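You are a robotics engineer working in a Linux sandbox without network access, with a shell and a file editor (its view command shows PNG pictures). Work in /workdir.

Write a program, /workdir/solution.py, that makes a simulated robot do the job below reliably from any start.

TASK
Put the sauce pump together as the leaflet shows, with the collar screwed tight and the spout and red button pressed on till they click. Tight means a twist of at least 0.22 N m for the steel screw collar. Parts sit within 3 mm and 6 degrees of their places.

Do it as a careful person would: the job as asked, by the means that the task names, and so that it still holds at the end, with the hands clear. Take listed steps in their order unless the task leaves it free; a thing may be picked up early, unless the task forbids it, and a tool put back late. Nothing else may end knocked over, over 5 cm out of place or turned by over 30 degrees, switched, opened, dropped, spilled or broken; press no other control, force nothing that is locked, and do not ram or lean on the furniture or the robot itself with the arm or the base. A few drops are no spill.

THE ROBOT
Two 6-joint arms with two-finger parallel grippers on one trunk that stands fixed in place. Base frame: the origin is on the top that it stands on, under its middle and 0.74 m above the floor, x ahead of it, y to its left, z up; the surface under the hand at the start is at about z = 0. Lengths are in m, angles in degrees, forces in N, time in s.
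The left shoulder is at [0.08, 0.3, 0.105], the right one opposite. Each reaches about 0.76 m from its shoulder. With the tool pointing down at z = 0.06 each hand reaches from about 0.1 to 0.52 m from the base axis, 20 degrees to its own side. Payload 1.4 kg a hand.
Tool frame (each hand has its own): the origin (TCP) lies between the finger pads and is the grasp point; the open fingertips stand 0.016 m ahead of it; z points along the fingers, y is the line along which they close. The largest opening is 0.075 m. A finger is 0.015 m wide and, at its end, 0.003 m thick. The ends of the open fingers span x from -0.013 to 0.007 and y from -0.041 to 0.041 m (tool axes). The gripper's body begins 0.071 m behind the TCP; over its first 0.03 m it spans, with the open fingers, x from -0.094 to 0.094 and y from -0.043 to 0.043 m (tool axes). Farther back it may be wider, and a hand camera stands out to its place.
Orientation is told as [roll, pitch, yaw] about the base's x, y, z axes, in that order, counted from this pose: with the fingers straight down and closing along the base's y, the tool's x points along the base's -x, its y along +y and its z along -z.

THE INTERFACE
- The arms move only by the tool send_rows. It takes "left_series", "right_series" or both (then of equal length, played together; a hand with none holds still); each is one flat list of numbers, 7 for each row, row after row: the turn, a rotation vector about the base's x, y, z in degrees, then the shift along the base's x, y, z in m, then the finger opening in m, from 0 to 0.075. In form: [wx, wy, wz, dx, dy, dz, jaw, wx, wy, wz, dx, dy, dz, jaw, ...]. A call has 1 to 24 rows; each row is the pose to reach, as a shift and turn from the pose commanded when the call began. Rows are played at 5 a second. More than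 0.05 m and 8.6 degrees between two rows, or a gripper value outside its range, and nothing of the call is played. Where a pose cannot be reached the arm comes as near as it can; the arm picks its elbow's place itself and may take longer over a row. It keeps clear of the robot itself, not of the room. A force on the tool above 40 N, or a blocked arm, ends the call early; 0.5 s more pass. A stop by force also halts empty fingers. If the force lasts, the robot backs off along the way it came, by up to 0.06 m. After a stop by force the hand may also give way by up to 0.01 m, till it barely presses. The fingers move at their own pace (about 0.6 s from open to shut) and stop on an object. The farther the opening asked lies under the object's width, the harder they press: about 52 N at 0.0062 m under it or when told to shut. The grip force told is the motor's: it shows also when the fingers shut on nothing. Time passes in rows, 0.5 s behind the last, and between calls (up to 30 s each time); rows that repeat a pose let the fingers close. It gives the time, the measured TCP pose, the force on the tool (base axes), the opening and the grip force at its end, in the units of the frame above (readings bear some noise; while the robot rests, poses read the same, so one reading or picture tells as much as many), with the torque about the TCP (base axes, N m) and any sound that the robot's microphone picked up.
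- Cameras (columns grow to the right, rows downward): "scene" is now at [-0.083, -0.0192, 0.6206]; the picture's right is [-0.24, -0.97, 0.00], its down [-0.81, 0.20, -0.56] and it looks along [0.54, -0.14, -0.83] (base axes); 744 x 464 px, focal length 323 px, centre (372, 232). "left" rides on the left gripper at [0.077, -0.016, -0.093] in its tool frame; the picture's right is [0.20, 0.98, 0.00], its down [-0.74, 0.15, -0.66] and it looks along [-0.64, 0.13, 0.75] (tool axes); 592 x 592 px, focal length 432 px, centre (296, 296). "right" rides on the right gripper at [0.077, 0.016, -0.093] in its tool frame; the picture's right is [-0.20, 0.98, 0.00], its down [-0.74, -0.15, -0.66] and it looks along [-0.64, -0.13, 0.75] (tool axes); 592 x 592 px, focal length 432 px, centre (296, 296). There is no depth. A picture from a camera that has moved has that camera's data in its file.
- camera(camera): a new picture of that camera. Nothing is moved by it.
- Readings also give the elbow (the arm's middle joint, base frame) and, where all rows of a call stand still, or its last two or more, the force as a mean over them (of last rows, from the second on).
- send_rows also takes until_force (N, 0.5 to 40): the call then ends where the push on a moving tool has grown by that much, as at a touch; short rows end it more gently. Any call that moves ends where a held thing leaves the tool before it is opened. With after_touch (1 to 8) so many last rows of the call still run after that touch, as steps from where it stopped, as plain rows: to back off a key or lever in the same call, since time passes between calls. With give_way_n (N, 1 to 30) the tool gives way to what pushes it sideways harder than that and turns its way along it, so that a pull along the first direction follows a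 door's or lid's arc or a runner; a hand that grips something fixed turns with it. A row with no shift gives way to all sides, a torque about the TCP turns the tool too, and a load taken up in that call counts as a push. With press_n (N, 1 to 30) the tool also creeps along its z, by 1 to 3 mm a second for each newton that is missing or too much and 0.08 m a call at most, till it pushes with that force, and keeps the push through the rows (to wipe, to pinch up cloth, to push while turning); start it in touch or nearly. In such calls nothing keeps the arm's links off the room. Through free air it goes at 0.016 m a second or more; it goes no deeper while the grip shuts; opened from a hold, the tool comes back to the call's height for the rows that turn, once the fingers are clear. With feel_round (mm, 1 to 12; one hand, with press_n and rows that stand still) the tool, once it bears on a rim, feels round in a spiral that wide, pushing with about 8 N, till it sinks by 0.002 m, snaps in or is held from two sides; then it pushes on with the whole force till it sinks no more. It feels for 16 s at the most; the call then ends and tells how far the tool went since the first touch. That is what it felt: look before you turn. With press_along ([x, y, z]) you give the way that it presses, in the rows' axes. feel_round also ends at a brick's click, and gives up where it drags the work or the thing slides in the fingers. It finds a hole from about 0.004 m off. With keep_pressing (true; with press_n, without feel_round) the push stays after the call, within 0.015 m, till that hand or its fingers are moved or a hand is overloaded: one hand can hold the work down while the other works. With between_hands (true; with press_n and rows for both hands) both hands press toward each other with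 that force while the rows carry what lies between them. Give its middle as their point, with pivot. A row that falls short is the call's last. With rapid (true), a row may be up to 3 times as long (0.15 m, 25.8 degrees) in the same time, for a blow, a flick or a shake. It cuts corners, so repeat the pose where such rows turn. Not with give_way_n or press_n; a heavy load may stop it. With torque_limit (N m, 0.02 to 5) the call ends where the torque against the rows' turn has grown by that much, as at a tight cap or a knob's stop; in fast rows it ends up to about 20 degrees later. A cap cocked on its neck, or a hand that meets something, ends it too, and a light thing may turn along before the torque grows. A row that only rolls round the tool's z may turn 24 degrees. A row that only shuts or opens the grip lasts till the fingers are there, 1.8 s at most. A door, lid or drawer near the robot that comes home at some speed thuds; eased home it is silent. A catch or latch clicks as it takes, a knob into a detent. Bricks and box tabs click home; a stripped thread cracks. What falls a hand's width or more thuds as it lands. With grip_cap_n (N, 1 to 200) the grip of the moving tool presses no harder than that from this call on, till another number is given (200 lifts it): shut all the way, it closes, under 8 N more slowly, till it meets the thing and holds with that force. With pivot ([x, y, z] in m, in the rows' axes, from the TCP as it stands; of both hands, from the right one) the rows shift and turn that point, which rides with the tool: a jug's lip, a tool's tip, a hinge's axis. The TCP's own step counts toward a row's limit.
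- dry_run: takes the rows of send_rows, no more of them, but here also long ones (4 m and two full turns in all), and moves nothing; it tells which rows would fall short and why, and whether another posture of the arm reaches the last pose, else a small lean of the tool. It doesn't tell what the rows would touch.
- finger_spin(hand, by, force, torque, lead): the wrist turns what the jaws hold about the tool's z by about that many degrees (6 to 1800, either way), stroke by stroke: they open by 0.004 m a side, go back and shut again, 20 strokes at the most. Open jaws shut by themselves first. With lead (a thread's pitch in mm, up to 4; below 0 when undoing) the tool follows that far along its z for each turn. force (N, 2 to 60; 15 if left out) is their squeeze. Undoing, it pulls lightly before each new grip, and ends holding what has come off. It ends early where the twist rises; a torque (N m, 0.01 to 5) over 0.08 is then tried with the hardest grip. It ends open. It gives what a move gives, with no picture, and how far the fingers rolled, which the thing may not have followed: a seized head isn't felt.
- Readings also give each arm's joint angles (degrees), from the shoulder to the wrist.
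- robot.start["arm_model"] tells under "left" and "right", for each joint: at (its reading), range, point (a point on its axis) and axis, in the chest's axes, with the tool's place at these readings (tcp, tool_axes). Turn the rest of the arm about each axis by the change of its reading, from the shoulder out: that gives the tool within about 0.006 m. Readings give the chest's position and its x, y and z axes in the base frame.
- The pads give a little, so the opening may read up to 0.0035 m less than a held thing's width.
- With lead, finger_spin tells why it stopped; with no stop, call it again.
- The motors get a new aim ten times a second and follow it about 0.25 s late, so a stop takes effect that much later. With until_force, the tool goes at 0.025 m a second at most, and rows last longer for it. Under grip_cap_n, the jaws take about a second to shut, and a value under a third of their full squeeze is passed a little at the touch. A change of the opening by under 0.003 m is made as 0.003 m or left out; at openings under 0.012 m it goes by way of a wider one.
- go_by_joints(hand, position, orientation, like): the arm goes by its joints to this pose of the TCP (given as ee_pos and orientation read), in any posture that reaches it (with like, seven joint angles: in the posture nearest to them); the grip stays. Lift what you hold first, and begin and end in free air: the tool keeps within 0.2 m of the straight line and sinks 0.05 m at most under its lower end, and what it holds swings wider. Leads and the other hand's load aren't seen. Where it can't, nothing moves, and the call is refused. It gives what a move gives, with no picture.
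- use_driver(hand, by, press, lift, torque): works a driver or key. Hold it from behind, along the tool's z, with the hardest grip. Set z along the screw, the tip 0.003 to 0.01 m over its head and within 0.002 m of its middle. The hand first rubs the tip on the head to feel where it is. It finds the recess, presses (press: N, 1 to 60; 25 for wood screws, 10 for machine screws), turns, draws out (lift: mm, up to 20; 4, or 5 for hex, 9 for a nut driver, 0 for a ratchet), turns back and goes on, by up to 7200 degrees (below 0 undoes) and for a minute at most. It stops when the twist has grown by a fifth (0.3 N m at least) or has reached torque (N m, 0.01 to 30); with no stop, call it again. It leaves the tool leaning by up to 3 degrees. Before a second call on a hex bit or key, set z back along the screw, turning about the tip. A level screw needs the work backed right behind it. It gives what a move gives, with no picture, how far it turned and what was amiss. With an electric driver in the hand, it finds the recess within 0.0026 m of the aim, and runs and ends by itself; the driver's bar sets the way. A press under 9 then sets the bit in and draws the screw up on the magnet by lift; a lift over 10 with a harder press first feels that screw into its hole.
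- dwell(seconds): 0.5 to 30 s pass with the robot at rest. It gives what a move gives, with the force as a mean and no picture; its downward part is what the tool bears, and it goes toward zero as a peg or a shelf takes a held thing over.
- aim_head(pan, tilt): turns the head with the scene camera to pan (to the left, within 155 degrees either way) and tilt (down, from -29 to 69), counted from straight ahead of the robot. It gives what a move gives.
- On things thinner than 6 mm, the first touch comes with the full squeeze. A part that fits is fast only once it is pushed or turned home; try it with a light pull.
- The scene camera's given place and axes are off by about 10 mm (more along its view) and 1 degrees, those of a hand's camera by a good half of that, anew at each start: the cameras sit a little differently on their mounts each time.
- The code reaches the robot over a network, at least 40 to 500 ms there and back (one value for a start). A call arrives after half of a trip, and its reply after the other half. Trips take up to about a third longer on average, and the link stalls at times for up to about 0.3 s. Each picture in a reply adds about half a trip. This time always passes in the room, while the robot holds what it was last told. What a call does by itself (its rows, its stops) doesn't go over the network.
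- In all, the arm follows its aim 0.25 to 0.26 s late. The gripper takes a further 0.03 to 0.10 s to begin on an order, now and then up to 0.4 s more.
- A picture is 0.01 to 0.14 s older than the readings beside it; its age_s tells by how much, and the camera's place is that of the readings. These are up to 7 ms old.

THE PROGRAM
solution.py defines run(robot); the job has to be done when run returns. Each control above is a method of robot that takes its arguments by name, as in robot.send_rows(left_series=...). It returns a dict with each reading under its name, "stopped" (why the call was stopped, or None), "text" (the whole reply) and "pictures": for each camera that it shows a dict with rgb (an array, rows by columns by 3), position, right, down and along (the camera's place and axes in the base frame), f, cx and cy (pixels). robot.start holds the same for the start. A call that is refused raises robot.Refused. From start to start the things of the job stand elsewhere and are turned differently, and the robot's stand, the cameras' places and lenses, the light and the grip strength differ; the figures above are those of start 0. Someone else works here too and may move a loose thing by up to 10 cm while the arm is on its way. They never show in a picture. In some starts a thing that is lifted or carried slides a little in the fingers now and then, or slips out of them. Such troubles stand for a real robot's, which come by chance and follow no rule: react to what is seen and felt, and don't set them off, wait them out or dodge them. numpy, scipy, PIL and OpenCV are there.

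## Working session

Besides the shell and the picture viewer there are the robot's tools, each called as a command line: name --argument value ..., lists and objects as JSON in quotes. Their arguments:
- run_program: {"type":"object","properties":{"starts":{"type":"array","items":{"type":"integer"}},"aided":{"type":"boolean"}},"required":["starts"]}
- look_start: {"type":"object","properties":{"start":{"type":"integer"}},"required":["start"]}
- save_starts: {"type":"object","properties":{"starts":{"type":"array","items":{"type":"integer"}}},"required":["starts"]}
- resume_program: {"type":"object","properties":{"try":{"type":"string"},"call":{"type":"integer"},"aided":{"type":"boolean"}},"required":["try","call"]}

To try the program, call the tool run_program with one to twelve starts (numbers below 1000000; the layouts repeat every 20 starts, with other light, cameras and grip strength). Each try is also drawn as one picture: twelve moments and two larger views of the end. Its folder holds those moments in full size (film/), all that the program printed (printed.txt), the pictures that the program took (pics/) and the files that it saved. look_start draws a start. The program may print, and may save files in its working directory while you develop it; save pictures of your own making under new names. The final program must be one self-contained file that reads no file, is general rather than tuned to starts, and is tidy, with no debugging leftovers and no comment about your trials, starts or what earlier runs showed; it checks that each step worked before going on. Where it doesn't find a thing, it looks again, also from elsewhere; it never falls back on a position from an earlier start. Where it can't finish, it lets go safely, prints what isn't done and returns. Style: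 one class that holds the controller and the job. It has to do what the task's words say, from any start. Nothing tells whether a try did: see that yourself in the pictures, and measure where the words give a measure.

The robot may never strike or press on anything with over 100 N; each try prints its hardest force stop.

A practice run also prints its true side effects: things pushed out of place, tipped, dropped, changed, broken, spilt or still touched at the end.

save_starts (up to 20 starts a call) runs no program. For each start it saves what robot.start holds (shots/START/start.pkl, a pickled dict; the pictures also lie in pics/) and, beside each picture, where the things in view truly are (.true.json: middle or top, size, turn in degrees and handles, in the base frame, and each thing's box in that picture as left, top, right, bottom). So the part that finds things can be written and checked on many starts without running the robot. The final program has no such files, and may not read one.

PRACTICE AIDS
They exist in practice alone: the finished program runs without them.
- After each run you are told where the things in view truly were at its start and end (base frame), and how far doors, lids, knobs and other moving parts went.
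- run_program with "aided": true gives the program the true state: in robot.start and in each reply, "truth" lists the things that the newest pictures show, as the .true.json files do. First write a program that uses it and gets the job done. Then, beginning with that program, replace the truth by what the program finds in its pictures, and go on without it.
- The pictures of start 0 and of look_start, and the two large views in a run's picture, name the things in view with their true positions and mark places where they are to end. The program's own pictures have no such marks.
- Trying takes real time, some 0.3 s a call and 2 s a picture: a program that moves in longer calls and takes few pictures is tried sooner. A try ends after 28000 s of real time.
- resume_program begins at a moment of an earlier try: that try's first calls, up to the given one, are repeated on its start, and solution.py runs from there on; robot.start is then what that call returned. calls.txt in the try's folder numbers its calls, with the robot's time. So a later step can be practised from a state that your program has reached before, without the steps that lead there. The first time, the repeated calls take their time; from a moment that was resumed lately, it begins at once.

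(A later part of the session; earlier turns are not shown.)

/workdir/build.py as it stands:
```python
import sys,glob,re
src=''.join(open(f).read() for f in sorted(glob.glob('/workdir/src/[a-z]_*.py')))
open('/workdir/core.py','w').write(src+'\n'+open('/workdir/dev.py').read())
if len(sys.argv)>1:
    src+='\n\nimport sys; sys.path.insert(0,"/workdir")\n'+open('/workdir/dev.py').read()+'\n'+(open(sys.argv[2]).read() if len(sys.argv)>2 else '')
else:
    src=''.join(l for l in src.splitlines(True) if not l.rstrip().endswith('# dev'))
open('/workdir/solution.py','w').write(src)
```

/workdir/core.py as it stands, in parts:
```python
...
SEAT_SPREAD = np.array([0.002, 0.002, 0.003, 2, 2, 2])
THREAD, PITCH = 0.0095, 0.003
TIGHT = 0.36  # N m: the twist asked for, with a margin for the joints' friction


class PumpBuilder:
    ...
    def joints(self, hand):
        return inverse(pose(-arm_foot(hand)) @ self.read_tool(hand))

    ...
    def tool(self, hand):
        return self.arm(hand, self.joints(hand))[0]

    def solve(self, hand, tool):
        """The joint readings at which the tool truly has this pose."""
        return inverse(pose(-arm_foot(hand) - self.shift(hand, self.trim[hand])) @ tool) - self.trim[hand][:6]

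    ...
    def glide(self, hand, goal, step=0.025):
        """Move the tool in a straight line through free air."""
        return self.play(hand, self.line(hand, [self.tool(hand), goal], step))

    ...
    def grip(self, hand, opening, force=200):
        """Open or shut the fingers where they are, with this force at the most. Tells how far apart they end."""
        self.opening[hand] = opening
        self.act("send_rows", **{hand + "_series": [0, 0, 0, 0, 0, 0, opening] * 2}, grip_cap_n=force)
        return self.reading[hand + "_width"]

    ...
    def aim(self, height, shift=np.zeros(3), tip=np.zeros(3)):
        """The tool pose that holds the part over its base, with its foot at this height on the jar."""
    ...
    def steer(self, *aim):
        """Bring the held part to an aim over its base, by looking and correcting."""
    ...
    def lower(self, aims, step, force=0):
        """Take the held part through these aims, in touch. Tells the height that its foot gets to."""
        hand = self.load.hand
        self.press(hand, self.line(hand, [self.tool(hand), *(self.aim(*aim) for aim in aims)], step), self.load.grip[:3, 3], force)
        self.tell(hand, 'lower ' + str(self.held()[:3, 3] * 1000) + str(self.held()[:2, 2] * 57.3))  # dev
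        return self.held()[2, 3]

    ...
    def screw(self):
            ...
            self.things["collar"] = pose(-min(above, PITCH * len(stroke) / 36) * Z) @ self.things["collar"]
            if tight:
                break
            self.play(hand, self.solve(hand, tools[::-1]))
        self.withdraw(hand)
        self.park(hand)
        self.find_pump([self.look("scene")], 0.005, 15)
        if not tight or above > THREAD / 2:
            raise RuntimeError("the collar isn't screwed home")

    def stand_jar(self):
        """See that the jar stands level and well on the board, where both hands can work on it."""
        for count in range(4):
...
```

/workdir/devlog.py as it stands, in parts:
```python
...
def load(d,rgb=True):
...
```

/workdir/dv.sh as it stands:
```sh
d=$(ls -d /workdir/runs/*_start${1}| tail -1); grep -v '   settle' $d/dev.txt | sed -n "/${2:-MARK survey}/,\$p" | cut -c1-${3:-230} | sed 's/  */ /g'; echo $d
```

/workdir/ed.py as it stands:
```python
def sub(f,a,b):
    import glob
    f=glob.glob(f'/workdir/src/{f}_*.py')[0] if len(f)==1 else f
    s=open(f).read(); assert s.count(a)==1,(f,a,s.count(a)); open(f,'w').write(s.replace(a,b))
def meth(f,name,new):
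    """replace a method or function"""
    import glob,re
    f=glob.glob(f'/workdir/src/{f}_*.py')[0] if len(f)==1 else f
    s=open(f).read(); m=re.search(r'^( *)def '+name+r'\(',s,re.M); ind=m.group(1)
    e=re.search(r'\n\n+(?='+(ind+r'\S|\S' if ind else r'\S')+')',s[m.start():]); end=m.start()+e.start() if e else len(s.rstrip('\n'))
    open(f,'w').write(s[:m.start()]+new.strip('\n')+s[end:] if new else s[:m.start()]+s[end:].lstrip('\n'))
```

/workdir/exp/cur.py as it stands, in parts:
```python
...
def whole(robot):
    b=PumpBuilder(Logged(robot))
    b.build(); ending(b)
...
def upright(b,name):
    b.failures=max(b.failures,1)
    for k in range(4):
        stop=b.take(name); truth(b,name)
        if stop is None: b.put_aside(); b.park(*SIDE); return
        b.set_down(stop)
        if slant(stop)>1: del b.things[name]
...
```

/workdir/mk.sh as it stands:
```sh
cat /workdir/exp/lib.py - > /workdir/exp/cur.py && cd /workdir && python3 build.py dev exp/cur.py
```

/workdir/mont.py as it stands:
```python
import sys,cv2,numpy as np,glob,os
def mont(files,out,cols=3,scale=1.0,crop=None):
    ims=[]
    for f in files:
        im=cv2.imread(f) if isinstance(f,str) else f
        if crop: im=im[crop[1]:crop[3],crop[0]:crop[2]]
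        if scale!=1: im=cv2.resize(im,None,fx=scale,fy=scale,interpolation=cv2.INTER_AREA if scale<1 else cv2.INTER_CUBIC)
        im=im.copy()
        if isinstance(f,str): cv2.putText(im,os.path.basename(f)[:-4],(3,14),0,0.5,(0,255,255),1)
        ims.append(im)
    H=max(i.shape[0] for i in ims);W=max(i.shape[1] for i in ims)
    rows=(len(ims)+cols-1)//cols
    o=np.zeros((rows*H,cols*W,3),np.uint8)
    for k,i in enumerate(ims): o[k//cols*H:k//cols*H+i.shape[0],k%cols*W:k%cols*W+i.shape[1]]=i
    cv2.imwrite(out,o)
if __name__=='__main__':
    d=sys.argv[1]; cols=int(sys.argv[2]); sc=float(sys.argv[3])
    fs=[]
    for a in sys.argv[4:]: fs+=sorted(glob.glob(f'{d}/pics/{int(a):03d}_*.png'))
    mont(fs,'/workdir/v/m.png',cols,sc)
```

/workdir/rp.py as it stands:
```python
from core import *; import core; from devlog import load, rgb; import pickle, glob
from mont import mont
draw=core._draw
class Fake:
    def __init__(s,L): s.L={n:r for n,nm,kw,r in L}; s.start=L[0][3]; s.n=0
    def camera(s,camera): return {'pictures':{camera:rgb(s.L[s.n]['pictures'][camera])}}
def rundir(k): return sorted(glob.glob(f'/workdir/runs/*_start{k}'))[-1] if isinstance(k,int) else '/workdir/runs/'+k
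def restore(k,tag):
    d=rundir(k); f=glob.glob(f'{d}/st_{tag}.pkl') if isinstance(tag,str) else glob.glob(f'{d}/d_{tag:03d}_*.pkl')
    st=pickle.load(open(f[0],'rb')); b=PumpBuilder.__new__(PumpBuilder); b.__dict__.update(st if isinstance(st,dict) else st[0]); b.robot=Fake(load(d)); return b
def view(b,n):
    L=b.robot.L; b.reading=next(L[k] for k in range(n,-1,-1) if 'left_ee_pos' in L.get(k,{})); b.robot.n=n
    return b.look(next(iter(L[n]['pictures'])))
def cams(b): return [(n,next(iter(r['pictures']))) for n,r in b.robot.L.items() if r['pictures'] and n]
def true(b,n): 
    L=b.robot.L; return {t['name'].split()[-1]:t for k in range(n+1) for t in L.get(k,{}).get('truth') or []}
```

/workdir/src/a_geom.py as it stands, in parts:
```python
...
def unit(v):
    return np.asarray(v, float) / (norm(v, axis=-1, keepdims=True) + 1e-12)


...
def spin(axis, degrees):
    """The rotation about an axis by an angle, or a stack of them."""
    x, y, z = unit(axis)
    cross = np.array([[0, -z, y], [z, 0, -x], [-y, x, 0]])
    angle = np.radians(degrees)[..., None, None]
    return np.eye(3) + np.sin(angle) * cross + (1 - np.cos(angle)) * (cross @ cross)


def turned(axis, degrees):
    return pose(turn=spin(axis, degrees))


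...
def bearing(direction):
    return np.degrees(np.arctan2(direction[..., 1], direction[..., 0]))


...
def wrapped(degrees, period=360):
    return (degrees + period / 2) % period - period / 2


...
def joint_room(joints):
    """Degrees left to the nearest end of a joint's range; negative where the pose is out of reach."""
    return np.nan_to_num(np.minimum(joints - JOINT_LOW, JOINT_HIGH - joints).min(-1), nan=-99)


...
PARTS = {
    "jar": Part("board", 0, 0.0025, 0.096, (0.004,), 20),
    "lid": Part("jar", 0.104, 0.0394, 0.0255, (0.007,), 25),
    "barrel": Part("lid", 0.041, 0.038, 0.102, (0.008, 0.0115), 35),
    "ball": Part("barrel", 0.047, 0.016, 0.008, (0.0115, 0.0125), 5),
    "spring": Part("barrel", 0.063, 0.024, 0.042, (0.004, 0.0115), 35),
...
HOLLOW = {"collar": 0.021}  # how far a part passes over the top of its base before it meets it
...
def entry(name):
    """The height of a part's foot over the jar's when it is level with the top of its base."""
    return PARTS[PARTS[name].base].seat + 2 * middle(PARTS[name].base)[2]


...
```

View /workdir/v/m.png

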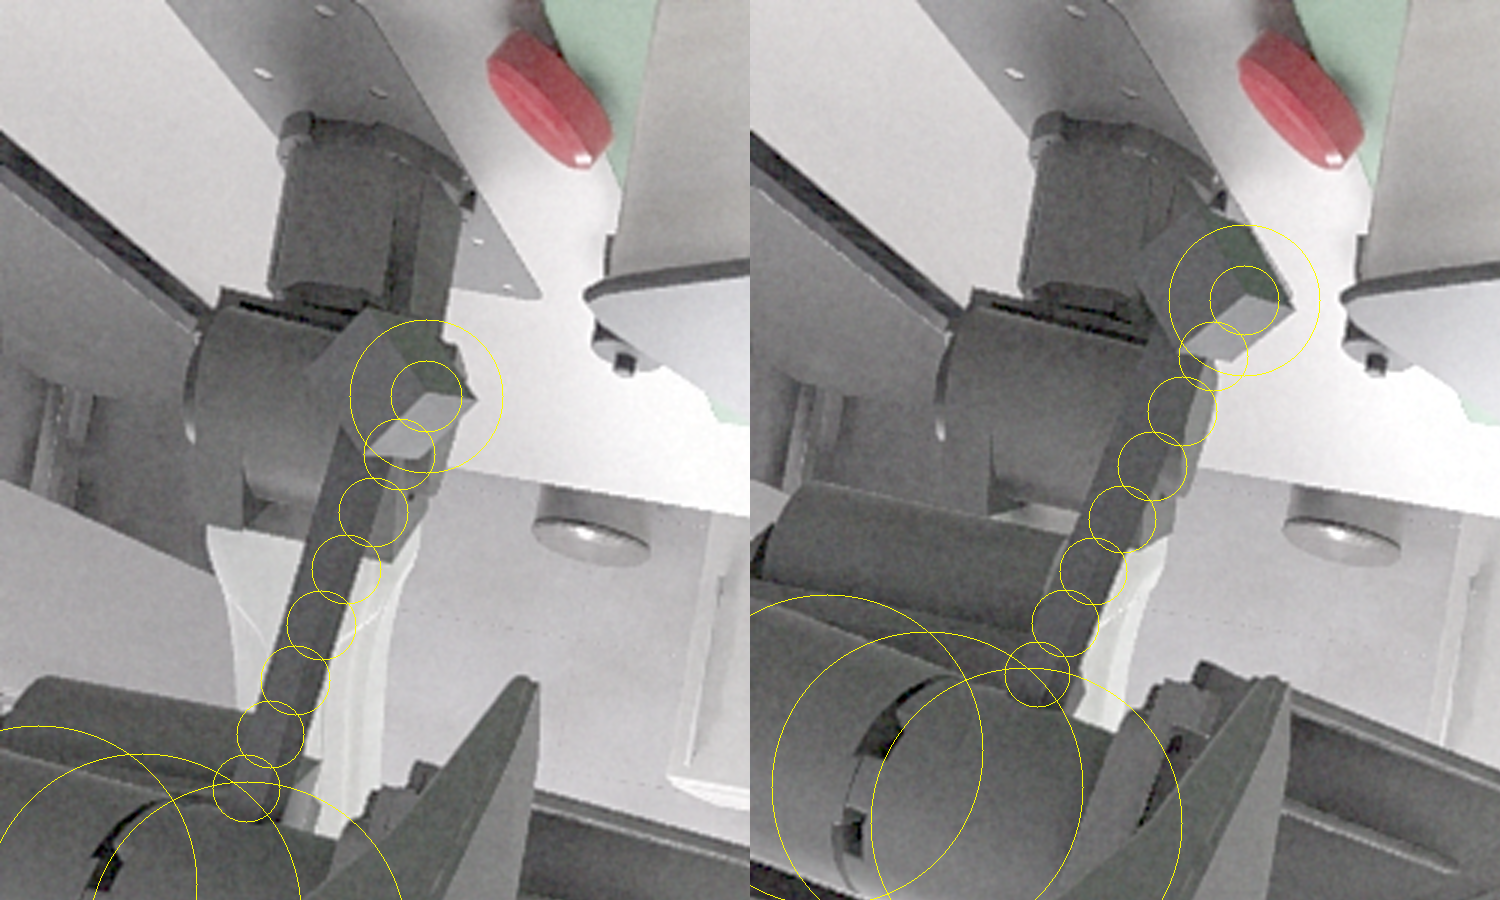

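```bash
cd /workdir && export OMP_NUM_THREADS=1 OPENBLAS_NUM_THREADS=1 && python3 - <<'E'
from ed import *
meth('g','insert','''
    def tilts(self):
        """Ways to lead the held part in by one edge, each a shift and a tip; those that cramp a joint come last."""
        hand, name, ways = self.load.hand, self.load.name, []
        for turn in (0, 110, 220, 330):
            side = spin(Z, turn) @ unit((inv(self.things["jar"]) @ self.tool(hand))[:3, 2] * (-1, -1, 0))
            side = np.sign(side) * (1, 1, 0) if name == "lid" else side
            shift = 0.0025 * side * (-1 if PARTS[name].base in ("piston", "spout") else 1)
            ways.append((shift, (4 if name == "lid" else 7) * unit(np.cross(Z, side))))
        return sorted(ways, key=lambda way: joint_room(self.solve(hand, self.aim(entry(name), *way))) < 10)

    def insert(self):
        """Start the held part into or onto its base: tipped so that one edge leads, then pushed across and set upright."""
        hand, name = self.load.hand, self.load.name
        top, touch, rise = entry(name), entry(name) - HOLLOW.get(name, 0), 0.007 if name == "lid" else 0.004
        for shift, tip in self.tilts():
            self.steer(top + rise, -shift, tip)
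            dip = (touch - 0.003, -shift, tip), (touch - 0.005, shift, tip), (touch - 0.007, shift), (touch - 0.01,)
            if self.lower([(touch + rise, -shift, tip), *dip], 0.002) < touch - (0.0035 if name in ("lid", "button") else 0.0055):
                return
            self.glide(hand, self.aim(top + 0.01), 0.01)
        raise RuntimeError(f"the {name} won't go into its place")
''')
sub('h','''            raise RuntimeError("the collar isn't screwed home")
''','''            raise RuntimeError("the collar isn't screwed home")
        lid_turn = wrapped(bearing((inv(self.things["jar"]) @ self.things["lid"])[:3, 0]), 180)
        self.things["jar"] = self.things["jar"] @ turned(Z, lid_turn + LID_PLAY)
''')
sub('c','''THREAD, PITCH = 0.0095, 0.003
''','''THREAD, PITCH = 0.0095, 0.003
LID_PLAY = 1.6  # how far the lid turns on the jar when the collar is tightened
''')
E
python3 build.py >/dev/null; cat > t1.py <<'E'
from rp import *
for f in sorted(glob.glob('runs/041_*/st_lid.pkl')):
    k=f.split('/')[1]; out=[]
    for nm in ('lid','barrel','spring','piston','collar','spout','button'):
        g=sorted(glob.glob(f'runs/{k}/d_*_sight_{nm}.pkl'))[0]; n=int(g.split('/')[2][2:5]); b=restore(k,n); L=b.robot.L
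        b.reading=next(L[j] for j in range(n,-1,-1) if 'left_ee_pos' in L.get(j,{}))
        w=b.tilts(); side=unit((inv(b.things["jar"]) @ b.tool(b.load.hand))[:3, 2] * (-1, -1, 0))
        out.append((nm,int(abs(wrapped(bearing(w[0][1])-bearing(side)-90))),[int(joint_room(b.solve(b.load.hand,b.aim(entry(nm),*x)))) for x in w][::3]))
    print(k,*out)
E
python3 t1.py
```

```text
041_start140 ('lid', 13, [33, 33]) ('barrel', 0, [42, 40]) ('spring', 0, [18, 20]) ('piston', 0, [33, 32]) ('collar', 0, [50, 49]) ('spout', 0, [33, 29]) ('button', 0, [35, 34])
041_start141 ('lid', 18, [29, 29]) ('barrel', 0, [45, 44]) ('spring', 0, [43, 41]) ('piston', 0, [36, 35]) ('collar', 0, [29, 28]) ('spout', 0, [37, 35]) ('button', 0, [31, 30])
041_start142 ('lid', 33, [25, 25]) ('barrel', 0, [37, 35]) ('spring', 0, [39, 38]) ('piston', 0, [32, 31]) ('collar', 0, [40, 39]) ('spout', 0, [48, 50]) ('button', 0, [44, 42])
041_start143 ('lid', 35, [28, 23]) ('barrel', 0, [44, 43]) ('spring', 0, [40, 39]) ('piston', 0, [50, 49]) ('collar', 0, [31, 30]) ('spout', 0, [34, 34]) ('button', 0, [33, 32])
041_start144 ('lid', 3, [27, 27]) ('barrel', 109, [10, 9]) ('spring', 0, [42, 41]) ('piston', 0, [38, 37]) ('collar', 0, [32, 31]) ('spout', 0, [27, 30]) ('button', 0, [33, 32])
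041_start145 ('lid', 6, [34, 34]) ('barrel', 0, [41, 40]) ('spring', 0, [39, 37]) ('piston', 109, [19, -2]) ('collar', 0, [34, 33]) ('spout', 0, [36, 35]) ('button', 0, [40, 39])
041_start146 ('lid', 17, [32, 21]) ('barrel', 0, [47, 45]) ('spring', 0, [40, 4]) ('piston', 0, [51, 49]) ('collar', 0, [72, 70]) ('spout', 0, [32, 33]) ('button', 0, [39, 9])
041_start147 ('lid', 23, [29, 28]) ('barrel', 0, [45, 43]) ('spring', 0, [35, 36]) ('piston', 109, [14, 0]) ('collar', 0, [29, 27]) ('spout', 0, [33, 30]) ('button', 0, [63, 61])
041_start148 ('lid', 26, [40, 34]) ('barrel', 0, [46, 45]) ('spring', 0, [57, 56]) ('piston', 0, [48, 47]) ('collar', 0, [34, 32]) ('spout', 0, [31, 33]) ('button', 0, [45, 44])
041_start149 ('lid', 23, [31, 31]) ('barrel', 0, [46, 44]) ('spring', 0, [36, 37]) ('piston', 0, [52, 50]) ('collar', 0, [41, 40]) ('spout', 0, [44, 42]) ('button', 0, [30, 29])
```

```bash
cd /workdir && export OMP_NUM_THREADS=1 OPENBLAS_NUM_THREADS=1 && sh mk.sh <<'E'
def run(robot): whole(robot)
E
```

```text
(no output)
```

run_program --starts '[150,151,152,153,154,155,156,157,158,159]' --aided true

```text
start 150: the program ran to its end; ended at 824 s after 421 calls; force stops 0; side effects: none; picture: runs/042_start150/film.png
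truly, at the start (base frame, m): steel pump jar middle [0.31, -0.01, 0.068], turned -90.0 degrees; black pump lid middle [0.424, 0.192, 0.029], turned -107.0 degrees; white pump barrel middle [0.448, 0.306, 0.065], turned 61.0 degrees; steel valve ball middle [0.265, 0.14, 0.03], turned -90.0 degrees; steel spring middle [0.214, 0.07, 0.04], turned 158.0 degrees; blue piston middle [0.455, 0.041, 0.052], turned 158.0 degrees; steel screw collar middle [0.375, -0.233, 0.025], turned 19.0 degrees; black pump spout middle [0.319, -0.377, 0.029], turned -26.0 degrees; red push button middle [0.224, -0.137, 0.02], turned -34.0 degrees; ball rest middle [0.265, 0.14, 0.018], turned -90.0 degrees; green prep board middle [0.34, -0.01, 0.006], turned -90.0 degrees; sauce pump leaflet middle [0.61, -0.01, 0.133], turned -90.0 degrees
truly, at the end (base frame, m): steel pump jar middle [0.308, -0.012, 0.068], turned -93.0 degrees; black pump lid middle [0.308, -0.012, 0.133], turned -95.0 degrees; blue piston middle [0.308, -0.012, 0.17], turned 135.0 degrees; steel screw collar middle [0.308, -0.012, 0.15], turned 53.0 degrees; black pump spout middle [0.277, -0.009, 0.213], turned -95.0 degrees; red push button middle [0.308, -0.012, 0.23], turned -58.0 degrees; ball rest middle [0.265, 0.141, 0.018], turned -90.0 degrees; green prep board middle [0.34, -0.01, 0.006], turned -90.0 degrees
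The pump is put together.

start 151: the program ran to its end; ended at 750 s after 403 calls; force stops 0; side effects: none; picture: runs/042_start151/film.png
truly, at the start (base frame, m): steel pump jar middle [0.215, -0.038, 0.068], turned 101.0 degrees; black pump lid middle [0.39, -0.072, 0.029], turned 95.0 degrees; white pump barrel middle [0.349, 0.162, 0.065], turned 38.0 degrees; steel valve ball middle [0.261, 0.07, 0.03], turned -90.0 degrees; steel spring middle [0.401, 0.259, 0.04], turned -178.0 degrees; blue piston middle [0.449, -0.232, 0.052], turned 69.0 degrees; steel screw collar middle [0.464, -0.353, 0.025], turned 59.0 degrees; black pump spout middle [0.325, -0.419, 0.029], turned 71.0 degrees; red push button middle [0.222, -0.304, 0.02], turned -112.0 degrees; green prep board middle [0.336, -0.08, 0.006], turned -90.0 degrees; ball rest middle [0.261, 0.07, 0.018], turned -90.0 degrees; sauce pump leaflet middle [0.609, -0.065, 0.133], turned -88.0 degrees
truly, at the end (base frame, m): steel pump jar middle [0.271, -0.062, 0.068], turned 74.0 degrees; black pump lid middle [0.271, -0.062, 0.133], turned 72.0 degrees; blue piston middle [0.271, -0.062, 0.17], turned 95.0 degrees; steel screw collar middle [0.271, -0.062, 0.15], turned 79.0 degrees; black pump spout middle [0.301, -0.071, 0.213], turned 72.0 degrees; red push button middle [0.271, -0.062, 0.23], turned 11.0 degrees; green prep board middle [0.336, -0.08, 0.006], turned -90.0 degrees; ball rest middle [0.261, 0.071, 0.017], turned -90.0 degrees
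The pump is put together.

start 152: the program ran to its end; ended at 820 s after 395 calls; force stops 0; side effects: none; picture: runs/042_start152/film.png
truly, at the start (base frame, m): steel pump jar middle [0.219, -0.047, 0.068], turned -162.0 degrees; black pump lid middle [0.393, 0.083, 0.029], turned -87.0 degrees; white pump barrel middle [0.343, 0.293, 0.065], turned -53.0 degrees; steel valve ball middle [0.213, 0.076, 0.03], turned -88.0 degrees; steel spring middle [0.258, 0.157, 0.04], turned -154.0 degrees; blue piston middle [0.395, -0.014, 0.052], turned -44.0 degrees; steel screw collar middle [0.322, -0.369, 0.025], turned 108.0 degrees; black pump spout middle [0.178, -0.421, 0.029], turned -83.0 degrees; red push button middle [0.422, -0.328, 0.02], turned -53.0 degrees; green prep board middle [0.293, -0.071, 0.006], turned -88.0 degrees; sauce pump leaflet middle [0.56, -0.06, 0.133], turned -90.0 degrees; ball rest middle [0.213, 0.076, 0.018], turned -88.0 degrees
truly, at the end (base frame, m): steel pump jar middle [0.218, -0.045, 0.068], turned -166.0 degrees; black pump lid middle [0.218, -0.045, 0.133], turned -168.0 degrees; blue piston middle [0.218, -0.045, 0.17], turned -55.0 degrees; steel screw collar middle [0.218, -0.045, 0.15], turned 147.0 degrees; black pump spout middle [0.211, -0.014, 0.213], turned -168.0 degrees; red push button middle [0.218, -0.045, 0.23], turned -1.0 degrees; ball rest middle [0.212, 0.077, 0.017], turned -88.0 degrees; green prep board middle [0.293, -0.071, 0.006], turned -88.0 degrees; sauce pump leaflet middle [0.56, -0.06, 0.133], turned -90.0 degrees
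The pump is put together.

start 153: the program ran to its end; ended at 969 s after 558 calls; force stops 0; side effects: none; picture: runs/042_start153/film.png
truly, at the start (base frame, m): steel pump jar middle [0.211, 0.011, 0.068], turned 109.0 degrees; black pump lid middle [0.396, -0.132, 0.029], turned -164.0 degrees; white pump barrel middle [0.491, 0.274, 0.048], turned 168.0 degrees; steel valve ball middle [0.251, 0.123, 0.03], turned -87.0 degrees; steel spring middle [0.351, 0.321, 0.04], turned 126.0 degrees; blue piston middle [0.376, 0.047, 0.052], turned -37.0 degrees; steel screw collar middle [0.447, -0.299, 0.025], turned -25.0 degrees; black pump spout middle [0.313, -0.284, 0.029], turned -167.0 degrees; red push button middle [0.244, -0.144, 0.02], turned 30.0 degrees; ball rest middle [0.251, 0.123, 0.018], turned -87.0 degrees; sauce pump leaflet middle [0.601, 0.081, 0.133], turned -88.0 degrees; green prep board middle [0.332, -0.023, 0.006], turned -87.0 degrees
truly, at the end (base frame, m): steel pump jar middle [0.281, -0.004, 0.068], turned -1.0 degrees; black pump lid middle [0.281, -0.004, 0.133], turned 177.0 degrees; blue piston middle [0.281, -0.004, 0.17], turned -3.0 degrees; steel screw collar middle [0.281, -0.004, 0.15], turned 30.0 degrees; black pump spout middle [0.28, -0.035, 0.213], turned -2.0 degrees; red push button middle [0.281, -0.004, 0.23], turned 59.0 degrees; ball rest middle [0.251, 0.123, 0.017], turned -87.0 degrees; sauce pump leaflet middle [0.601, 0.081, 0.133], turned -88.0 degrees; green prep board middle [0.332, -0.023, 0.006], turned -87.0 degrees
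Trouble with the lid: the lid won't go into its place
Trouble with the lid: the lid won't go into its place
The pump is put together.

start 154: the program ran to its end; ended at 820 s after 389 calls; force stops 0; side effects: none; picture: runs/042_start154/film.png
truly, at the start (base frame, m): steel pump jar middle [0.223, -0.048, 0.068], turned -89.0 degrees; black pump lid middle [0.345, 0.122, 0.029], turned -89.0 degrees; white pump barrel middle [0.287, 0.227, 0.065], turned -168.0 degrees; steel valve ball middle [0.225, 0.104, 0.03], turned -89.0 degrees; steel spring middle [0.22, 0.164, 0.04], turned 73.0 degrees; blue piston middle [0.329, -0.241, 0.052], turned -111.0 degrees; steel screw collar middle [0.381, -0.312, 0.025], turned -135.0 degrees; black pump spout middle [0.185, -0.338, 0.029], turned -130.0 degrees; red push button middle [0.191, -0.152, 0.02], turned -68.0 degrees; ball rest middle [0.225, 0.104, 0.018], turned -89.0 degrees; green prep board middle [0.304, -0.045, 0.006], turned -89.0 degrees; sauce pump leaflet middle [0.559, 0.024, 0.133], turned -89.0 degrees
truly, at the end (base frame, m): steel pump jar middle [0.222, -0.049, 0.068], turned -91.0 degrees; black pump lid middle [0.222, -0.048, 0.133], turned -93.0 degrees; blue piston middle [0.223, -0.049, 0.17], turned -76.0 degrees; steel screw collar middle [0.222, -0.048, 0.15], turned -100.0 degrees; black pump spout middle [0.192, -0.048, 0.213], turned -92.0 degrees; red push button middle [0.223, -0.049, 0.23], turned -110.0 degrees; ball rest middle [0.226, 0.104, 0.018], turned -89.0 degrees; green prep board middle [0.304, -0.045, 0.006], turned -89.0 degrees; sauce pump leaflet middle [0.559, 0.024, 0.133], turned -89.0 degrees
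The pump is put together.

start 155: the program ran to its end; ended at 868 s after 412 calls; force stops 0; side effects: none; picture: runs/042_start155/film.png
truly, at the start (base frame, m): steel pump jar middle [0.249, -0.023, 0.068], turned -16.0 degrees; black pump lid middle [0.358, 0.223, 0.029], turned 179.0 degrees; white pump barrel middle [0.347, 0.392, 0.065], turned -145.0 degrees; steel valve ball middle [0.255, 0.194, 0.03], turned -87.0 degrees; steel spring middle [0.444, 0.396, 0.04], turned 49.0 degrees; blue piston middle [0.404, 0.1, 0.052], turned -31.0 degrees; steel screw collar middle [0.286, -0.149, 0.025], turned -40.0 degrees; black pump spout middle [0.31, -0.241, 0.029], turned -62.0 degrees; red push button middle [0.206, -0.132, 0.016], turned 88.0 degrees; ball rest middle [0.255, 0.194, 0.018], turned -87.0 degrees; green prep board middle [0.336, 0.047, 0.006], turned -87.0 degrees; sauce pump leaflet middle [0.6, 0.036, 0.133], turned -90.0 degrees
truly, at the end (base frame, m): steel pump jar middle [0.249, -0.023, 0.068], turned -18.0 degrees; black pump lid middle [0.249, -0.023, 0.133], turned 160.0 degrees; blue piston middle [0.25, -0.024, 0.17], turned -65.0 degrees; steel screw collar middle [0.249, -0.023, 0.15], turned -51.0 degrees; black pump spout middle [0.241, -0.053, 0.213], turned -17.0 degrees; red push button middle [0.25, -0.024, 0.23], turned 132.0 degrees; ball rest middle [0.254, 0.194, 0.017], turned -87.0 degrees; green prep board middle [0.336, 0.047, 0.006], turned -87.0 degrees
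The pump is put together.

start 156: the program ran to its end; ended at 825 s after 419 calls; force stops 0; side effects: none; picture: runs/042_start156/film.png
truly, at the start (base frame, m): steel pump jar middle [0.322, -0.08, 0.068], turned -52.0 degrees; black pump lid middle [0.396, 0.087, 0.029], turned 158.0 degrees; white pump barrel middle [0.401, 0.294, 0.065], turned -69.0 degrees; steel valve ball middle [0.265, 0.09, 0.03], turned -90.0 degrees; steel spring middle [0.215, 0.134, 0.04], turned 18.0 degrees; blue piston middle [0.44, -0.181, 0.052], turned -54.0 degrees; steel screw collar middle [0.37, -0.391, 0.025], turned 122.0 degrees; black pump spout middle [0.173, -0.338, 0.02], turned -115.0 degrees; red push button middle [0.203, -0.161, 0.016], turned 31.0 degrees; ball rest middle [0.265, 0.09, 0.018], turned -90.0 degrees; green prep board middle [0.34, -0.06, 0.006], turned -90.0 degrees; sauce pump leaflet middle [0.611, 0.07, 0.133], turned -84.0 degrees
truly, at the end (base frame, m): steel pump jar middle [0.322, -0.079, 0.068], turned -53.0 degrees; black pump lid middle [0.322, -0.079, 0.133], turned 125.0 degrees; blue piston middle [0.322, -0.079, 0.17], turned -36.0 degrees; steel screw collar middle [0.322, -0.079, 0.15], turned 144.0 degrees; black pump spout middle [0.297, -0.098, 0.213], turned -53.0 degrees; red push button middle [0.322, -0.079, 0.23], turned -63.0 degrees; ball rest middle [0.267, 0.091, 0.017], turned -90.0 degrees; green prep board middle [0.34, -0.06, 0.006], turned -90.0 degrees
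The pump is put together.

start 157: the program ran to its end; ended at 1009 s after 504 calls; force stops 0; side effects: none; picture: runs/042_start157/film.png
truly, at the start (base frame, m): steel pump jar middle [0.178, -0.012, 0.068], turned -90.0 degrees; black pump lid middle [0.332, 0.13, 0.029], turned -11.0 degrees; white pump barrel middle [0.479, 0.31, 0.017], turned -80.0 degrees; steel valve ball middle [0.215, 0.14, 0.03], turned -90.0 degrees; steel spring middle [0.29, 0.364, 0.04], turned -157.0 degrees; blue piston middle [0.348, -0.049, 0.052], turned -122.0 degrees; steel screw collar middle [0.375, -0.294, 0.025], turned 70.0 degrees; black pump spout middle [0.212, -0.272, 0.029], turned 100.0 degrees; red push button middle [0.153, 0.163, 0.016], turned 72.0 degrees; ball rest middle [0.215, 0.14, 0.018], turned -90.0 degrees; sauce pump leaflet middle [0.551, 0.01, 0.133], turned -88.0 degrees; green prep board middle [0.29, -0.01, 0.006], turned -90.0 degrees
truly, at the end (base frame, m): steel pump jar middle [0.261, -0.002, 0.068], turned -5.0 degrees; black pump lid middle [0.261, -0.002, 0.133], turned -7.0 degrees; blue piston middle [0.261, -0.002, 0.17], turned 171.0 degrees; steel screw collar middle [0.261, -0.002, 0.15], turned 101.0 degrees; black pump spout middle [0.258, -0.033, 0.213], turned -5.0 degrees; red push button middle [0.261, -0.002, 0.23], turned -37.0 degrees; ball rest middle [0.215, 0.14, 0.017], turned -90.0 degrees
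Trouble with the collar: the collar slipped out of the right hand
The pump is put together.

start 158: the program ran to its end; ended at 599 s after 340 calls; force stops 1, the hardest at 40 N; side effects: none; picture: runs/042_start158/film.png
truly, at the start (base frame, m): steel pump jar middle [0.324, -0.021, 0.068], turned -100.0 degrees; black pump lid middle [0.431, 0.159, 0.029], turned -100.0 degrees; white pump barrel middle [0.309, 0.207, 0.065], turned -93.0 degrees; steel valve ball middle [0.265, 0.14, 0.03], turned -90.0 degrees; steel spring middle [0.506, 0.257, 0.011], turned -90.0 degrees; blue piston middle [0.34, -0.137, 0.052], turned -138.0 degrees; steel screw collar middle [0.396, -0.291, 0.025], turned -167.0 degrees; black pump spout middle [0.334, -0.251, 0.029], turned 174.0 degrees; red push button middle [0.233, -0.136, 0.02], turned 88.0 degrees; ball rest middle [0.265, 0.14, 0.018], turned -90.0 degrees; green prep board middle [0.34, -0.01, 0.006], turned -90.0 degrees; sauce pump leaflet middle [0.617, 0.016, 0.133], turned -91.0 degrees
truly, at the end (base frame, m): steel pump jar middle [0.321, 0.005, 0.068], turned -92.0 degrees; black pump lid middle [0.442, 0.058, 0.029], turned -53.0 degrees; white pump barrel middle [0.441, 0.058, 0.065], turned -93.0 degrees; steel spring middle [0.43, 0.106, 0.052], turned -111.0 degrees; blue piston middle [0.34, -0.137, 0.052], turned -138.0 degrees; steel screw collar middle [0.396, -0.291, 0.025], turned -167.0 degrees; black pump spout middle [0.334, -0.251, 0.029], turned 174.0 degrees; red push button middle [0.233, -0.136, 0.02], turned 88.0 degrees; ball rest middle [0.265, 0.141, 0.018], turned -90.0 degrees; green prep board middle [0.34, -0.01, 0.006], turned -90.0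 degrees
Trouble with the spring: the spring doesn't show over the pump
Trouble with the spring: the spring doesn't show over the pump
Trouble with the spring: the spring doesn't show over the pump
Trouble with the spring: the spring doesn't show over the pump
Trouble with the spring: the spring doesn't show over the pump
Trouble with the spring: the spring doesn't show over the pump
Trouble with the spring: the spring doesn't show over the pump
Trouble with the spring: the spring doesn't show over the pump
Not done: spring, piston, collar, spout, button

start 159: the program ran to its end; ended at 837 s after 455 calls; force stops 0; side effects: none; picture: runs/042_start159/film.png
truly, at the start (base frame, m): steel pump jar middle [0.212, -0.07, 0.068], turned 30.0 degrees; black pump lid middle [0.419, 0.095, 0.029], turned -143.0 degrees; white pump barrel middle [0.153, 0.065, 0.017], turned -111.0 degrees; steel valve ball middle [0.265, 0.04, 0.03], turned -90.0 degrees; steel spring middle [0.369, 0.304, 0.011], turned -180.0 degrees; blue piston middle [0.425, -0.151, 0.052], turned 175.0 degrees; steel screw collar middle [0.43, -0.403, 0.025], turned -173.0 degrees; black pump spout middle [0.238, -0.388, 0.029], turned 92.0 degrees; red push button middle [0.363, -0.443, 0.02], turned 77.0 degrees; green prep board middle [0.34, -0.11, 0.006], turned -90.0 degrees; sauce pump leaflet middle [0.61, -0.11, 0.133], turned -90.0 degrees; ball rest middle [0.265, 0.04, 0.018], turned -90.0 degrees
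truly, at the end (base frame, m): steel pump jar middle [0.311, -0.061, 0.068], turned 28.0 degrees; black pump lid middle [0.311, -0.061, 0.133], turned -154.0 degrees; blue piston middle [0.311, -0.06, 0.17], turned -169.0 degrees; steel screw collar middle [0.311, -0.061, 0.15], turned -147.0 degrees; black pump spout middle [0.324, -0.088, 0.213], turned 26.0 degrees; red push button middle [0.311, -0.06, 0.23], turned 142.0 degrees; green prep board middle [0.34, -0.11, 0.006], turned -90.0 degrees; ball rest middle [0.266, 0.039, 0.017], turned -90.0 degrees; sauce pump leaflet middle [0.61, -0.11, 0.133], turned -90.0 degrees
The pump is put together.
```

```bash
cd /workdir; sh dv.sh 158 'MARK survey' 210 | grep -v ' 0 False' | head -60
```

```text
[26 36s] MARK survey wall 294 cpu 22 mem 518
[26 36s] MARK jar wall 294 cpu 22 mem 518
[26 36s] take lid left 0.91 lean 20 False
[29 61s] seen 0.81 [-0. -0.5 0. ] [ 0.2 -0. -0.1 -0.1 0.4 0.1 0.7 0.4 2.2]
[33 69s] shut tcp [432.3 160.2 42.7] F [-0.1 0.4 0.3] T [-6. -2. 4.] w 38.1 g 60 | 
[35 74s] watch right 0.93 20.0 40.0 0.3 0.98
[39 80s] sight grip [ 0.6 0.5 -0.8] [ 0. -0.1 -0. ] jar [-0.1 -0.2] tool [-0.2 -0.2 -0.3] [73 71 86 66 86 66] at [ -0.6 4.4 136.9]
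[44 87s] sight grip [ 0. -0. -0.1] [0. 0.1 0. ] jar [0.3 0.6] tool [ 0.1 -0.2 -0.2] [73 68 77 67 77 67] at [ 3.2 2.1 117.8]
[45 92s] lower [ 1. 0.2 104.7][-1. -0.5] tcp [324.8 -20.4 146.8] F [-1.7 1.1 -1.3] T [2. 4. 1.] w 38.1 g 59 | 
[46 94s] lower [ 0.9 -0.1 104.9][-1. -0.5] tcp [324.5 -20.3 147. ] F [ 1. -1.4 2.1] T [18. 9. -1.] w 38.1 g 60 | 
[50 97s] inspect lid 0.8 691.0 [ -0.9 0.9 103.7] 0.1 label 1.26
[50 97s] MARK lid wall 385 cpu 30 mem 518
[50 97s] take barrel left 1.0 lean 35 False
[54 107s] seen 0.79 [-1.2 -0. 0. ] [-0. -0.2 -0.1 -0.2 -0.2 0.1 1.4 -1.3 -1.4]
[57 113s] shut tcp [307.5 206.6 121.2] F [0.3 0.3 0.5] T [2. 1. 0.] w 36.6 g 60 | 
[59 118s] watch right 0.98 40.0 50.0 0.3 1.0
[63 122s] sight grip [-0.1 -0.5 1.8] [ 0.2 -0.1 -0.1] jar [0.2 0.1] tool [0.3 0.3 0. ] [74 75 89 87 89 89] at [ 1.1 1.3 158.4]
[66 127s] sight grip [-0.3 0. 0.2] [ 0. -0.1 -0. ] jar [0.2 0.1] tool [-0.1 0.1 0.2] [74 68 97 89 97 91] at [ 0.7 2.4 141.5]
[67 132s] lower [ -0.8 -0.2 127.2][0.2 0.4] tcp [324.4 -18.3 250. ] F [-0.1 0.1 -1. ] T [-1. 0. -1.] w 36.6 g 60 | 
[68 137s] lower [-1.2 -0.1 48.5][0.4 0.3] tcp [324.4 -18.4 171.2] F [ 0.4 -1. 0.6] T [-1. -4. 4.] w 36.6 g 60 | 
[72 140s] inspect barrel 0.6 215.0 [ 0.6 3.7 41. ] 2.7 label 1.41
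[72 140s] MARK barrel wall 465 cpu 38 mem 518
[72 140s] take ball left 0.98 lean 5 False
[76 149s] seen 0.92 [-0.1 0.2 0. ] [-0.1 -0.1 -0.1 -0.1 0.1 0.2 1.1 0.2 0.6]
[79 156s] shut tcp [266.2 139.4 41.5] F [-0.1 -0. -0.1] T [-2. -1. 0.] w 14.8 g 17 | 
[81 160s] watch right 0.99 40.0 40.0 0.3 1.0
[85 164s] sight grip [0. 0. 0.] [0. 0. 0.] jar [-0.3 -0.2] tool [ 0.4 0.1 -0.3] [67 0 72 39 84 75] at [ 0.7 -0.8 168. ]
[92 173s] sight grip [0. 0. 0.] [0. 0. 0.] jar [-0.2 -0. ] tool [ 0.1 0. -0.7] [67 0 67 62 80 80] at [ -1.1 -0.4 153.4]
[93 176s] lower [ -1. -0.1 150.2][ 0. -0.] tcp [322.6 -16.7 179.9] F [ 0.5 -0.7 1. ] T [4. 0. 0.] w 14.8 g 16 | 
[95 179s] MARK ball wall 521 cpu 45 mem 518
[95 179s] take spring left 0.36 lean 55 False
[99 187s] seen 0.88 [1.1 2.7 0. ] [-0.2 -0.1 -0.1 -0.2 -0. 0.1 0.3 -1.1 0.8]
[106 198s] shut tcp [489.3 256. 22.7] F [ 0.3 -0.1 -0.5] T [3. 3. 1.] w 21.8 g 60 | 
[110 207s] pump missed 0.67 12.0 [29. -0.8 -0. ]
[112 207s] sight grip [ 4.1 0.4 -7. ] [-0.5 0.6 -1. ] jar [ 0.7 -0.9] tool [ 1.7 -0.5 -4. ] [58 0 95 0 78 16] at [ -4. -2.7 172.7]
[119 217s] sight grip [ 0.3 0.6 -0.1] [-0.4 0.8 -0.4] jar [ 0.7 -0.4] tool [0. 0.1 1.3] [55 0 78 0 80 0] at [ -1.5 2.1 152.6]
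[128 226s] sight grip [-0.8 0.5 -0.1] [-0.4 -0.9 -0.5] jar [ 1.7 -0.3] tool [1.3 0.6 0.9] [56 0 80 0 84 59] at [ -1.6 2.4 151.5]
[129 231s] lower [ -1.9 3.4 150.9][-0.3 -3. ] tcp [324.5 -23.8 202.8] F [-4.8 -2.3 9.6] T [0. 5. 3.] w 21.8 g 60 | 
[132 232s] sight grip [ 0.2 1.2 -2. ] [-0.9 -1.7 -1.3] jar [ 1.1 -0.3] tool [1.4 0.3 0.9] [70 0 92 0 85 34] at [ -0.4 2.4 153.5]
[141 241s] sight grip [-0.1 0.2 0.2] [-0.2 -0. -0.2] jar [-1.4 0.6] tool [0.1 0.2 1.4] [64 0 87 0 91 27] at [ -2.6 1. 152.6]
[150 250s] sight grip [0.1 0.3 0.5] [-0.2 0.3 -0.2] jar [1.5 0.1] tool [1.9 1. 0.5] [64 0 90 0 75 42] at [ -4.7 0.2 151.9]
[159 259s] sight grip [0.3 0. 1.1] [-0. 0.9 -0. ] jar [0.7 0.2] tool [-0. 0.9 -0. ] [60 0 82 0 69 21] at [ -4.7 -1.3 150.5]
[163 267s] lower [ -2.4 0.1 150.1][-0.7 -1.6] tcp [323.7 -21.9 201.7] F [-2. 0.3 19. ] T [21. 1. 2.] w 21.8 g 60 | 
[166 268s] sight grip [4.7 0.1 2.6] [-0.1 7. -0.3] jar [0.7 0.2] tool [ 0.1 1.6 -0.1] [72 0 77 0 62 27] at [ -5. 4.3 152.2]
[169 271s] sight grip [-0.5 0.2 -0.1] [-0.2 -0.8 -0.3] jar [-0.3 1. ] tool [-0.6 0. 0.3] [66 0 95 0 63 61] at [ -5.7 6.6 154. ]
[178 280s] sight grip [ 1.5 0. -0.1] [-0. 1.7 -0.1] jar [ 0.4 -0.7] tool [ 1.2 -0.5 2.2] [68 0 17 0 17 87] at [ 1.8 4.4 155.2]
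[178 280s] TROUBLE spring the spring doesn't show over the pump 
[178 280s] MARK trouble_178 wall 782 cpu 57 mem 518
[182 290s] pump missed 0.39 343.0 [-4.3 29.4 -0. ]
[183 298s] watch right 0.94 20.0 40.0 0.27 0.72
[185 301s] pump missed 0.39 204.0 [12.1 31.3 0. ]
[187 301s] sight grip [ 1.3 -0. 8.7] [-0.1 8.5 0.7] jar [-2.5 0.4] tool [2.5 0.3 2.6] [16 9 5 9 1 5] at [ 1.1 2. 162.1]
[187 301s] TROUBLE spring the spring doesn't show over the pump 
[187 301s] MARK trouble_187 wall 837 cpu 64 mem 518
[191 315s] pump missed 0.36 333.0 [-1.9 27.4 -0. ]
[194 325s] down tcp [275.1 235.1 62. ] F [-1.3 0.7 3.8] T [2. 4. 3.] w 21.8 g 60 | 
[195 327s] relaxed tcp [274.9 234.2 63.2] F [-0.4 0.2 -1.2] T [-1. -3. 1.] w 21.8 g 60 | 
[197 330s] take spring left 0.96 lean 35 False
[200 336s] pump missed 0.38 337.0 [-2. 28. 0.]
[200 336s] seen 0.0 [ 3.1 -0.2 0. ] [-0.1 -0.3 -0.1 -0.3 -0.1 0.1 0.9 -1.3 -1.3]
```

View /workdir/runs/042_start158/film.png

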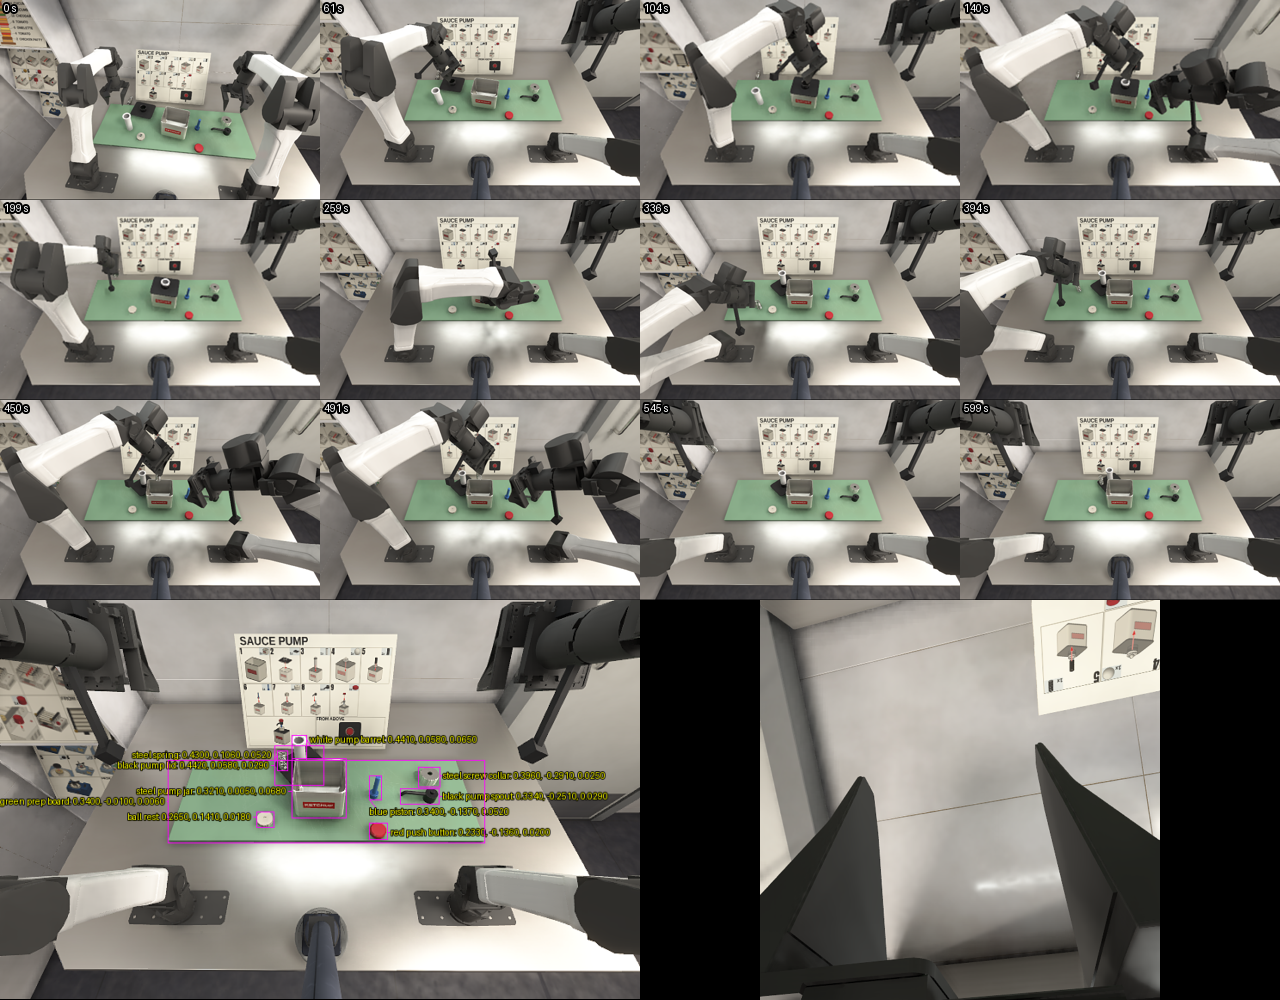

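```bash
cd /workdir && export OMP_NUM_THREADS=1 OPENBLAS_NUM_THREADS=1 && cat > t1.py <<'E'
from rp import *
np.set_printoptions(precision=1)
b=restore(158,'ball'); L=b.robot.L
for n in (106,107,108,110,112,119,128,129,132,159,163,166,169,178,179,180,181,182):
    t=true(b,n); r=next(L[j] for j in range(n,-1,-1) if 'left_ee_pos' in L.get(j,{})); b.reading=r
    print(n,'F',np.array(r['left_contact_force']),'tcp',b.tool('left')[:3,3]*1000,b.joints('left').round(),*[(k,t[k]['centre'],t[k]['tilt']) for k in ('spring','barrel')],r['stopped'] or '')
ims=[]
for n in (112,128,166,178):
    b=restore(158,n); ims.append(draw(b,view(b,n-1),sc=1))
cv2.imwrite('v/m.png',np.vstack([np.hstack(ims[:2]),np.hstack(ims[2:])]))
b=restore(158,112); print(b.load.grip.round(3), inv(b.load.grip)[:3,3]*1000)
E
python3 t1.py
```

```text
106 F [1.  0.  0.4] tcp [488.9 257.6  19.9] [-8.  9. 32.  3.  5. -4.] ('spring', [0.507, 0.258, 0.012], 90) ('barrel', [0.325, -0.02, 0.106], 0) 
107 F [0.  0.1 0.1] tcp [487.2 257.4  42. ] [-8.  7. 29.  8.  5. -4.] ('spring', [0.505, 0.259, 0.033], 90) ('barrel', [0.325, -0.02, 0.106], 0) 
108 F [ 0.2  2.1 -4. ] tcp [280.1  12.3 287.8] [-77.  -4.  -8.  67.  27.  87.] ('spring', [0.279, 0.004, 0.265], 141) ('barrel', [0.325, -0.02, 0.106], 0) 
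110 F [0.1 0.3 0.6] tcp [317.2 -21.1 228.2] [-80.  18.  -9.  72.  55.  92.] ('spring', [0.326, -0.016, 0.205], 178) ('barrel', [0.325, -0.02, 0.106], 0) 
112 F [0.1 0.3 0.6] tcp [317.2 -21.1 228.2] [-80.  18.  -9.  72.  55.  92.] ('spring', [0.326, -0.016, 0.205], 178) ('barrel', [0.325, -0.02, 0.106], 0) 
119 F [ 0.6 -0.4  1.2] tcp [316.9 -25.1 205.3] [-81.  20.  -1.  65.  62.  88.] ('spring', [0.328, -0.019, 0.185], 171) ('barrel', [0.326, -0.02, 0.106], 0) 
128 F [-1.7  0.   3.8] tcp [318.4 -25.8 204. ] [-81.  20.  -2.  65.  62.  89.] ('spring', [0.329, -0.019, 0.185], 171) ('barrel', [0.326, -0.02, 0.106], 0) 
129 F [-4.8 -2.3  9.6] tcp [321.9 -24.5 204.2] [-80.  18.  -1.  63.  58.  92.] ('spring', [0.331, -0.018, 0.185], 175) ('barrel', [0.326, -0.02, 0.106], 0) 
132 F [0.1 1.7 6.3] tcp [323.8 -25.7 205.1] [-79.  19.  -5.  67.  55.  93.] ('spring', [0.332, -0.019, 0.186], 176) ('barrel', [0.326, -0.02, 0.106], 0) 
159 F [-1.9 -0.2 13.7] tcp [319.8 -27.6 200.6] [-80.  24. -11.  77.  55.  92.] ('spring', [0.328, -0.016, 0.185], 169) ('barrel', [0.326, -0.02, 0.106], 0) 
163 F [-2.   0.3 19. ] tcp [317.7 -24.8 200.4] [-80.  19.  -2.  66.  58.  91.] ('spring', [0.327, -0.014, 0.185], 174) ('barrel', [0.326, -0.02, 0.106], 0) 
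166 F [-2.4  0.2 15.3] tcp [319.6 -26.4 200.4] [-80.  21.  -5.  69.  56.  92.] ('spring', [0.328, -0.015, 0.185], 173) ('barrel', [0.326, -0.02, 0.106], 0) 
169 F [-1.9  2.5 16.9] tcp [329.5 -19.1 204.2] [-76.  14.  -4.  63.  44.  99.] ('spring', [0.335, -0.012, 0.187], 172) ('barrel', [0.325, -0.021, 0.106], 2) 
178 F [ 2.2  3.1 19.7] tcp [323.8 -27.2 201.9] [-77.  16.  -6.  64.  45.  97.] ('spring', [0.333, -0.014, 0.186], 175) ('barrel', [0.326, -0.021, 0.106], 0) 
179 F [ 4.9  3.1 11.4] tcp [306.3 -32.  173.1] [-79.  23. -11.  73.  42.  94.] ('spring', [0.317, -0.019, 0.155], 173) ('barrel', [0.318, -0.016, 0.106], 3) 
180 F [0.6 1.  2.5] tcp [303.9 265.8 254.8] [ -7. -52.  30.  42.  -9.  24.] ('spring', [0.32, 0.258, 0.241], 100) ('barrel', [0.42, 0.093, 0.065], 0) 
181 F [ 0.  -0.5  0.6] tcp [283.7 293.1 279.7] [  5. -60.  30.  41. -10.   8.] ('spring', [0.3, 0.287, 0.271], 90) ('barrel', [0.42, 0.093, 0.065], 0) 
182 F [ 0.  -0.5  0.6] tcp [283.7 293.1 279.7] [  5. -60.  30.  41. -10.   8.] ('spring', [0.3, 0.287, 0.271], 90) ('barrel', [0.42, 0.093, 0.065], 0) 
[[ 0.6 -0.   0.8 -0. ]
 [-0.  -1.  -0.   0. ]
 [ 0.8  0.  -0.6  0. ]
 [ 0.   0.   0.   1. ]] [-7.3 -0.4 40. ]
```

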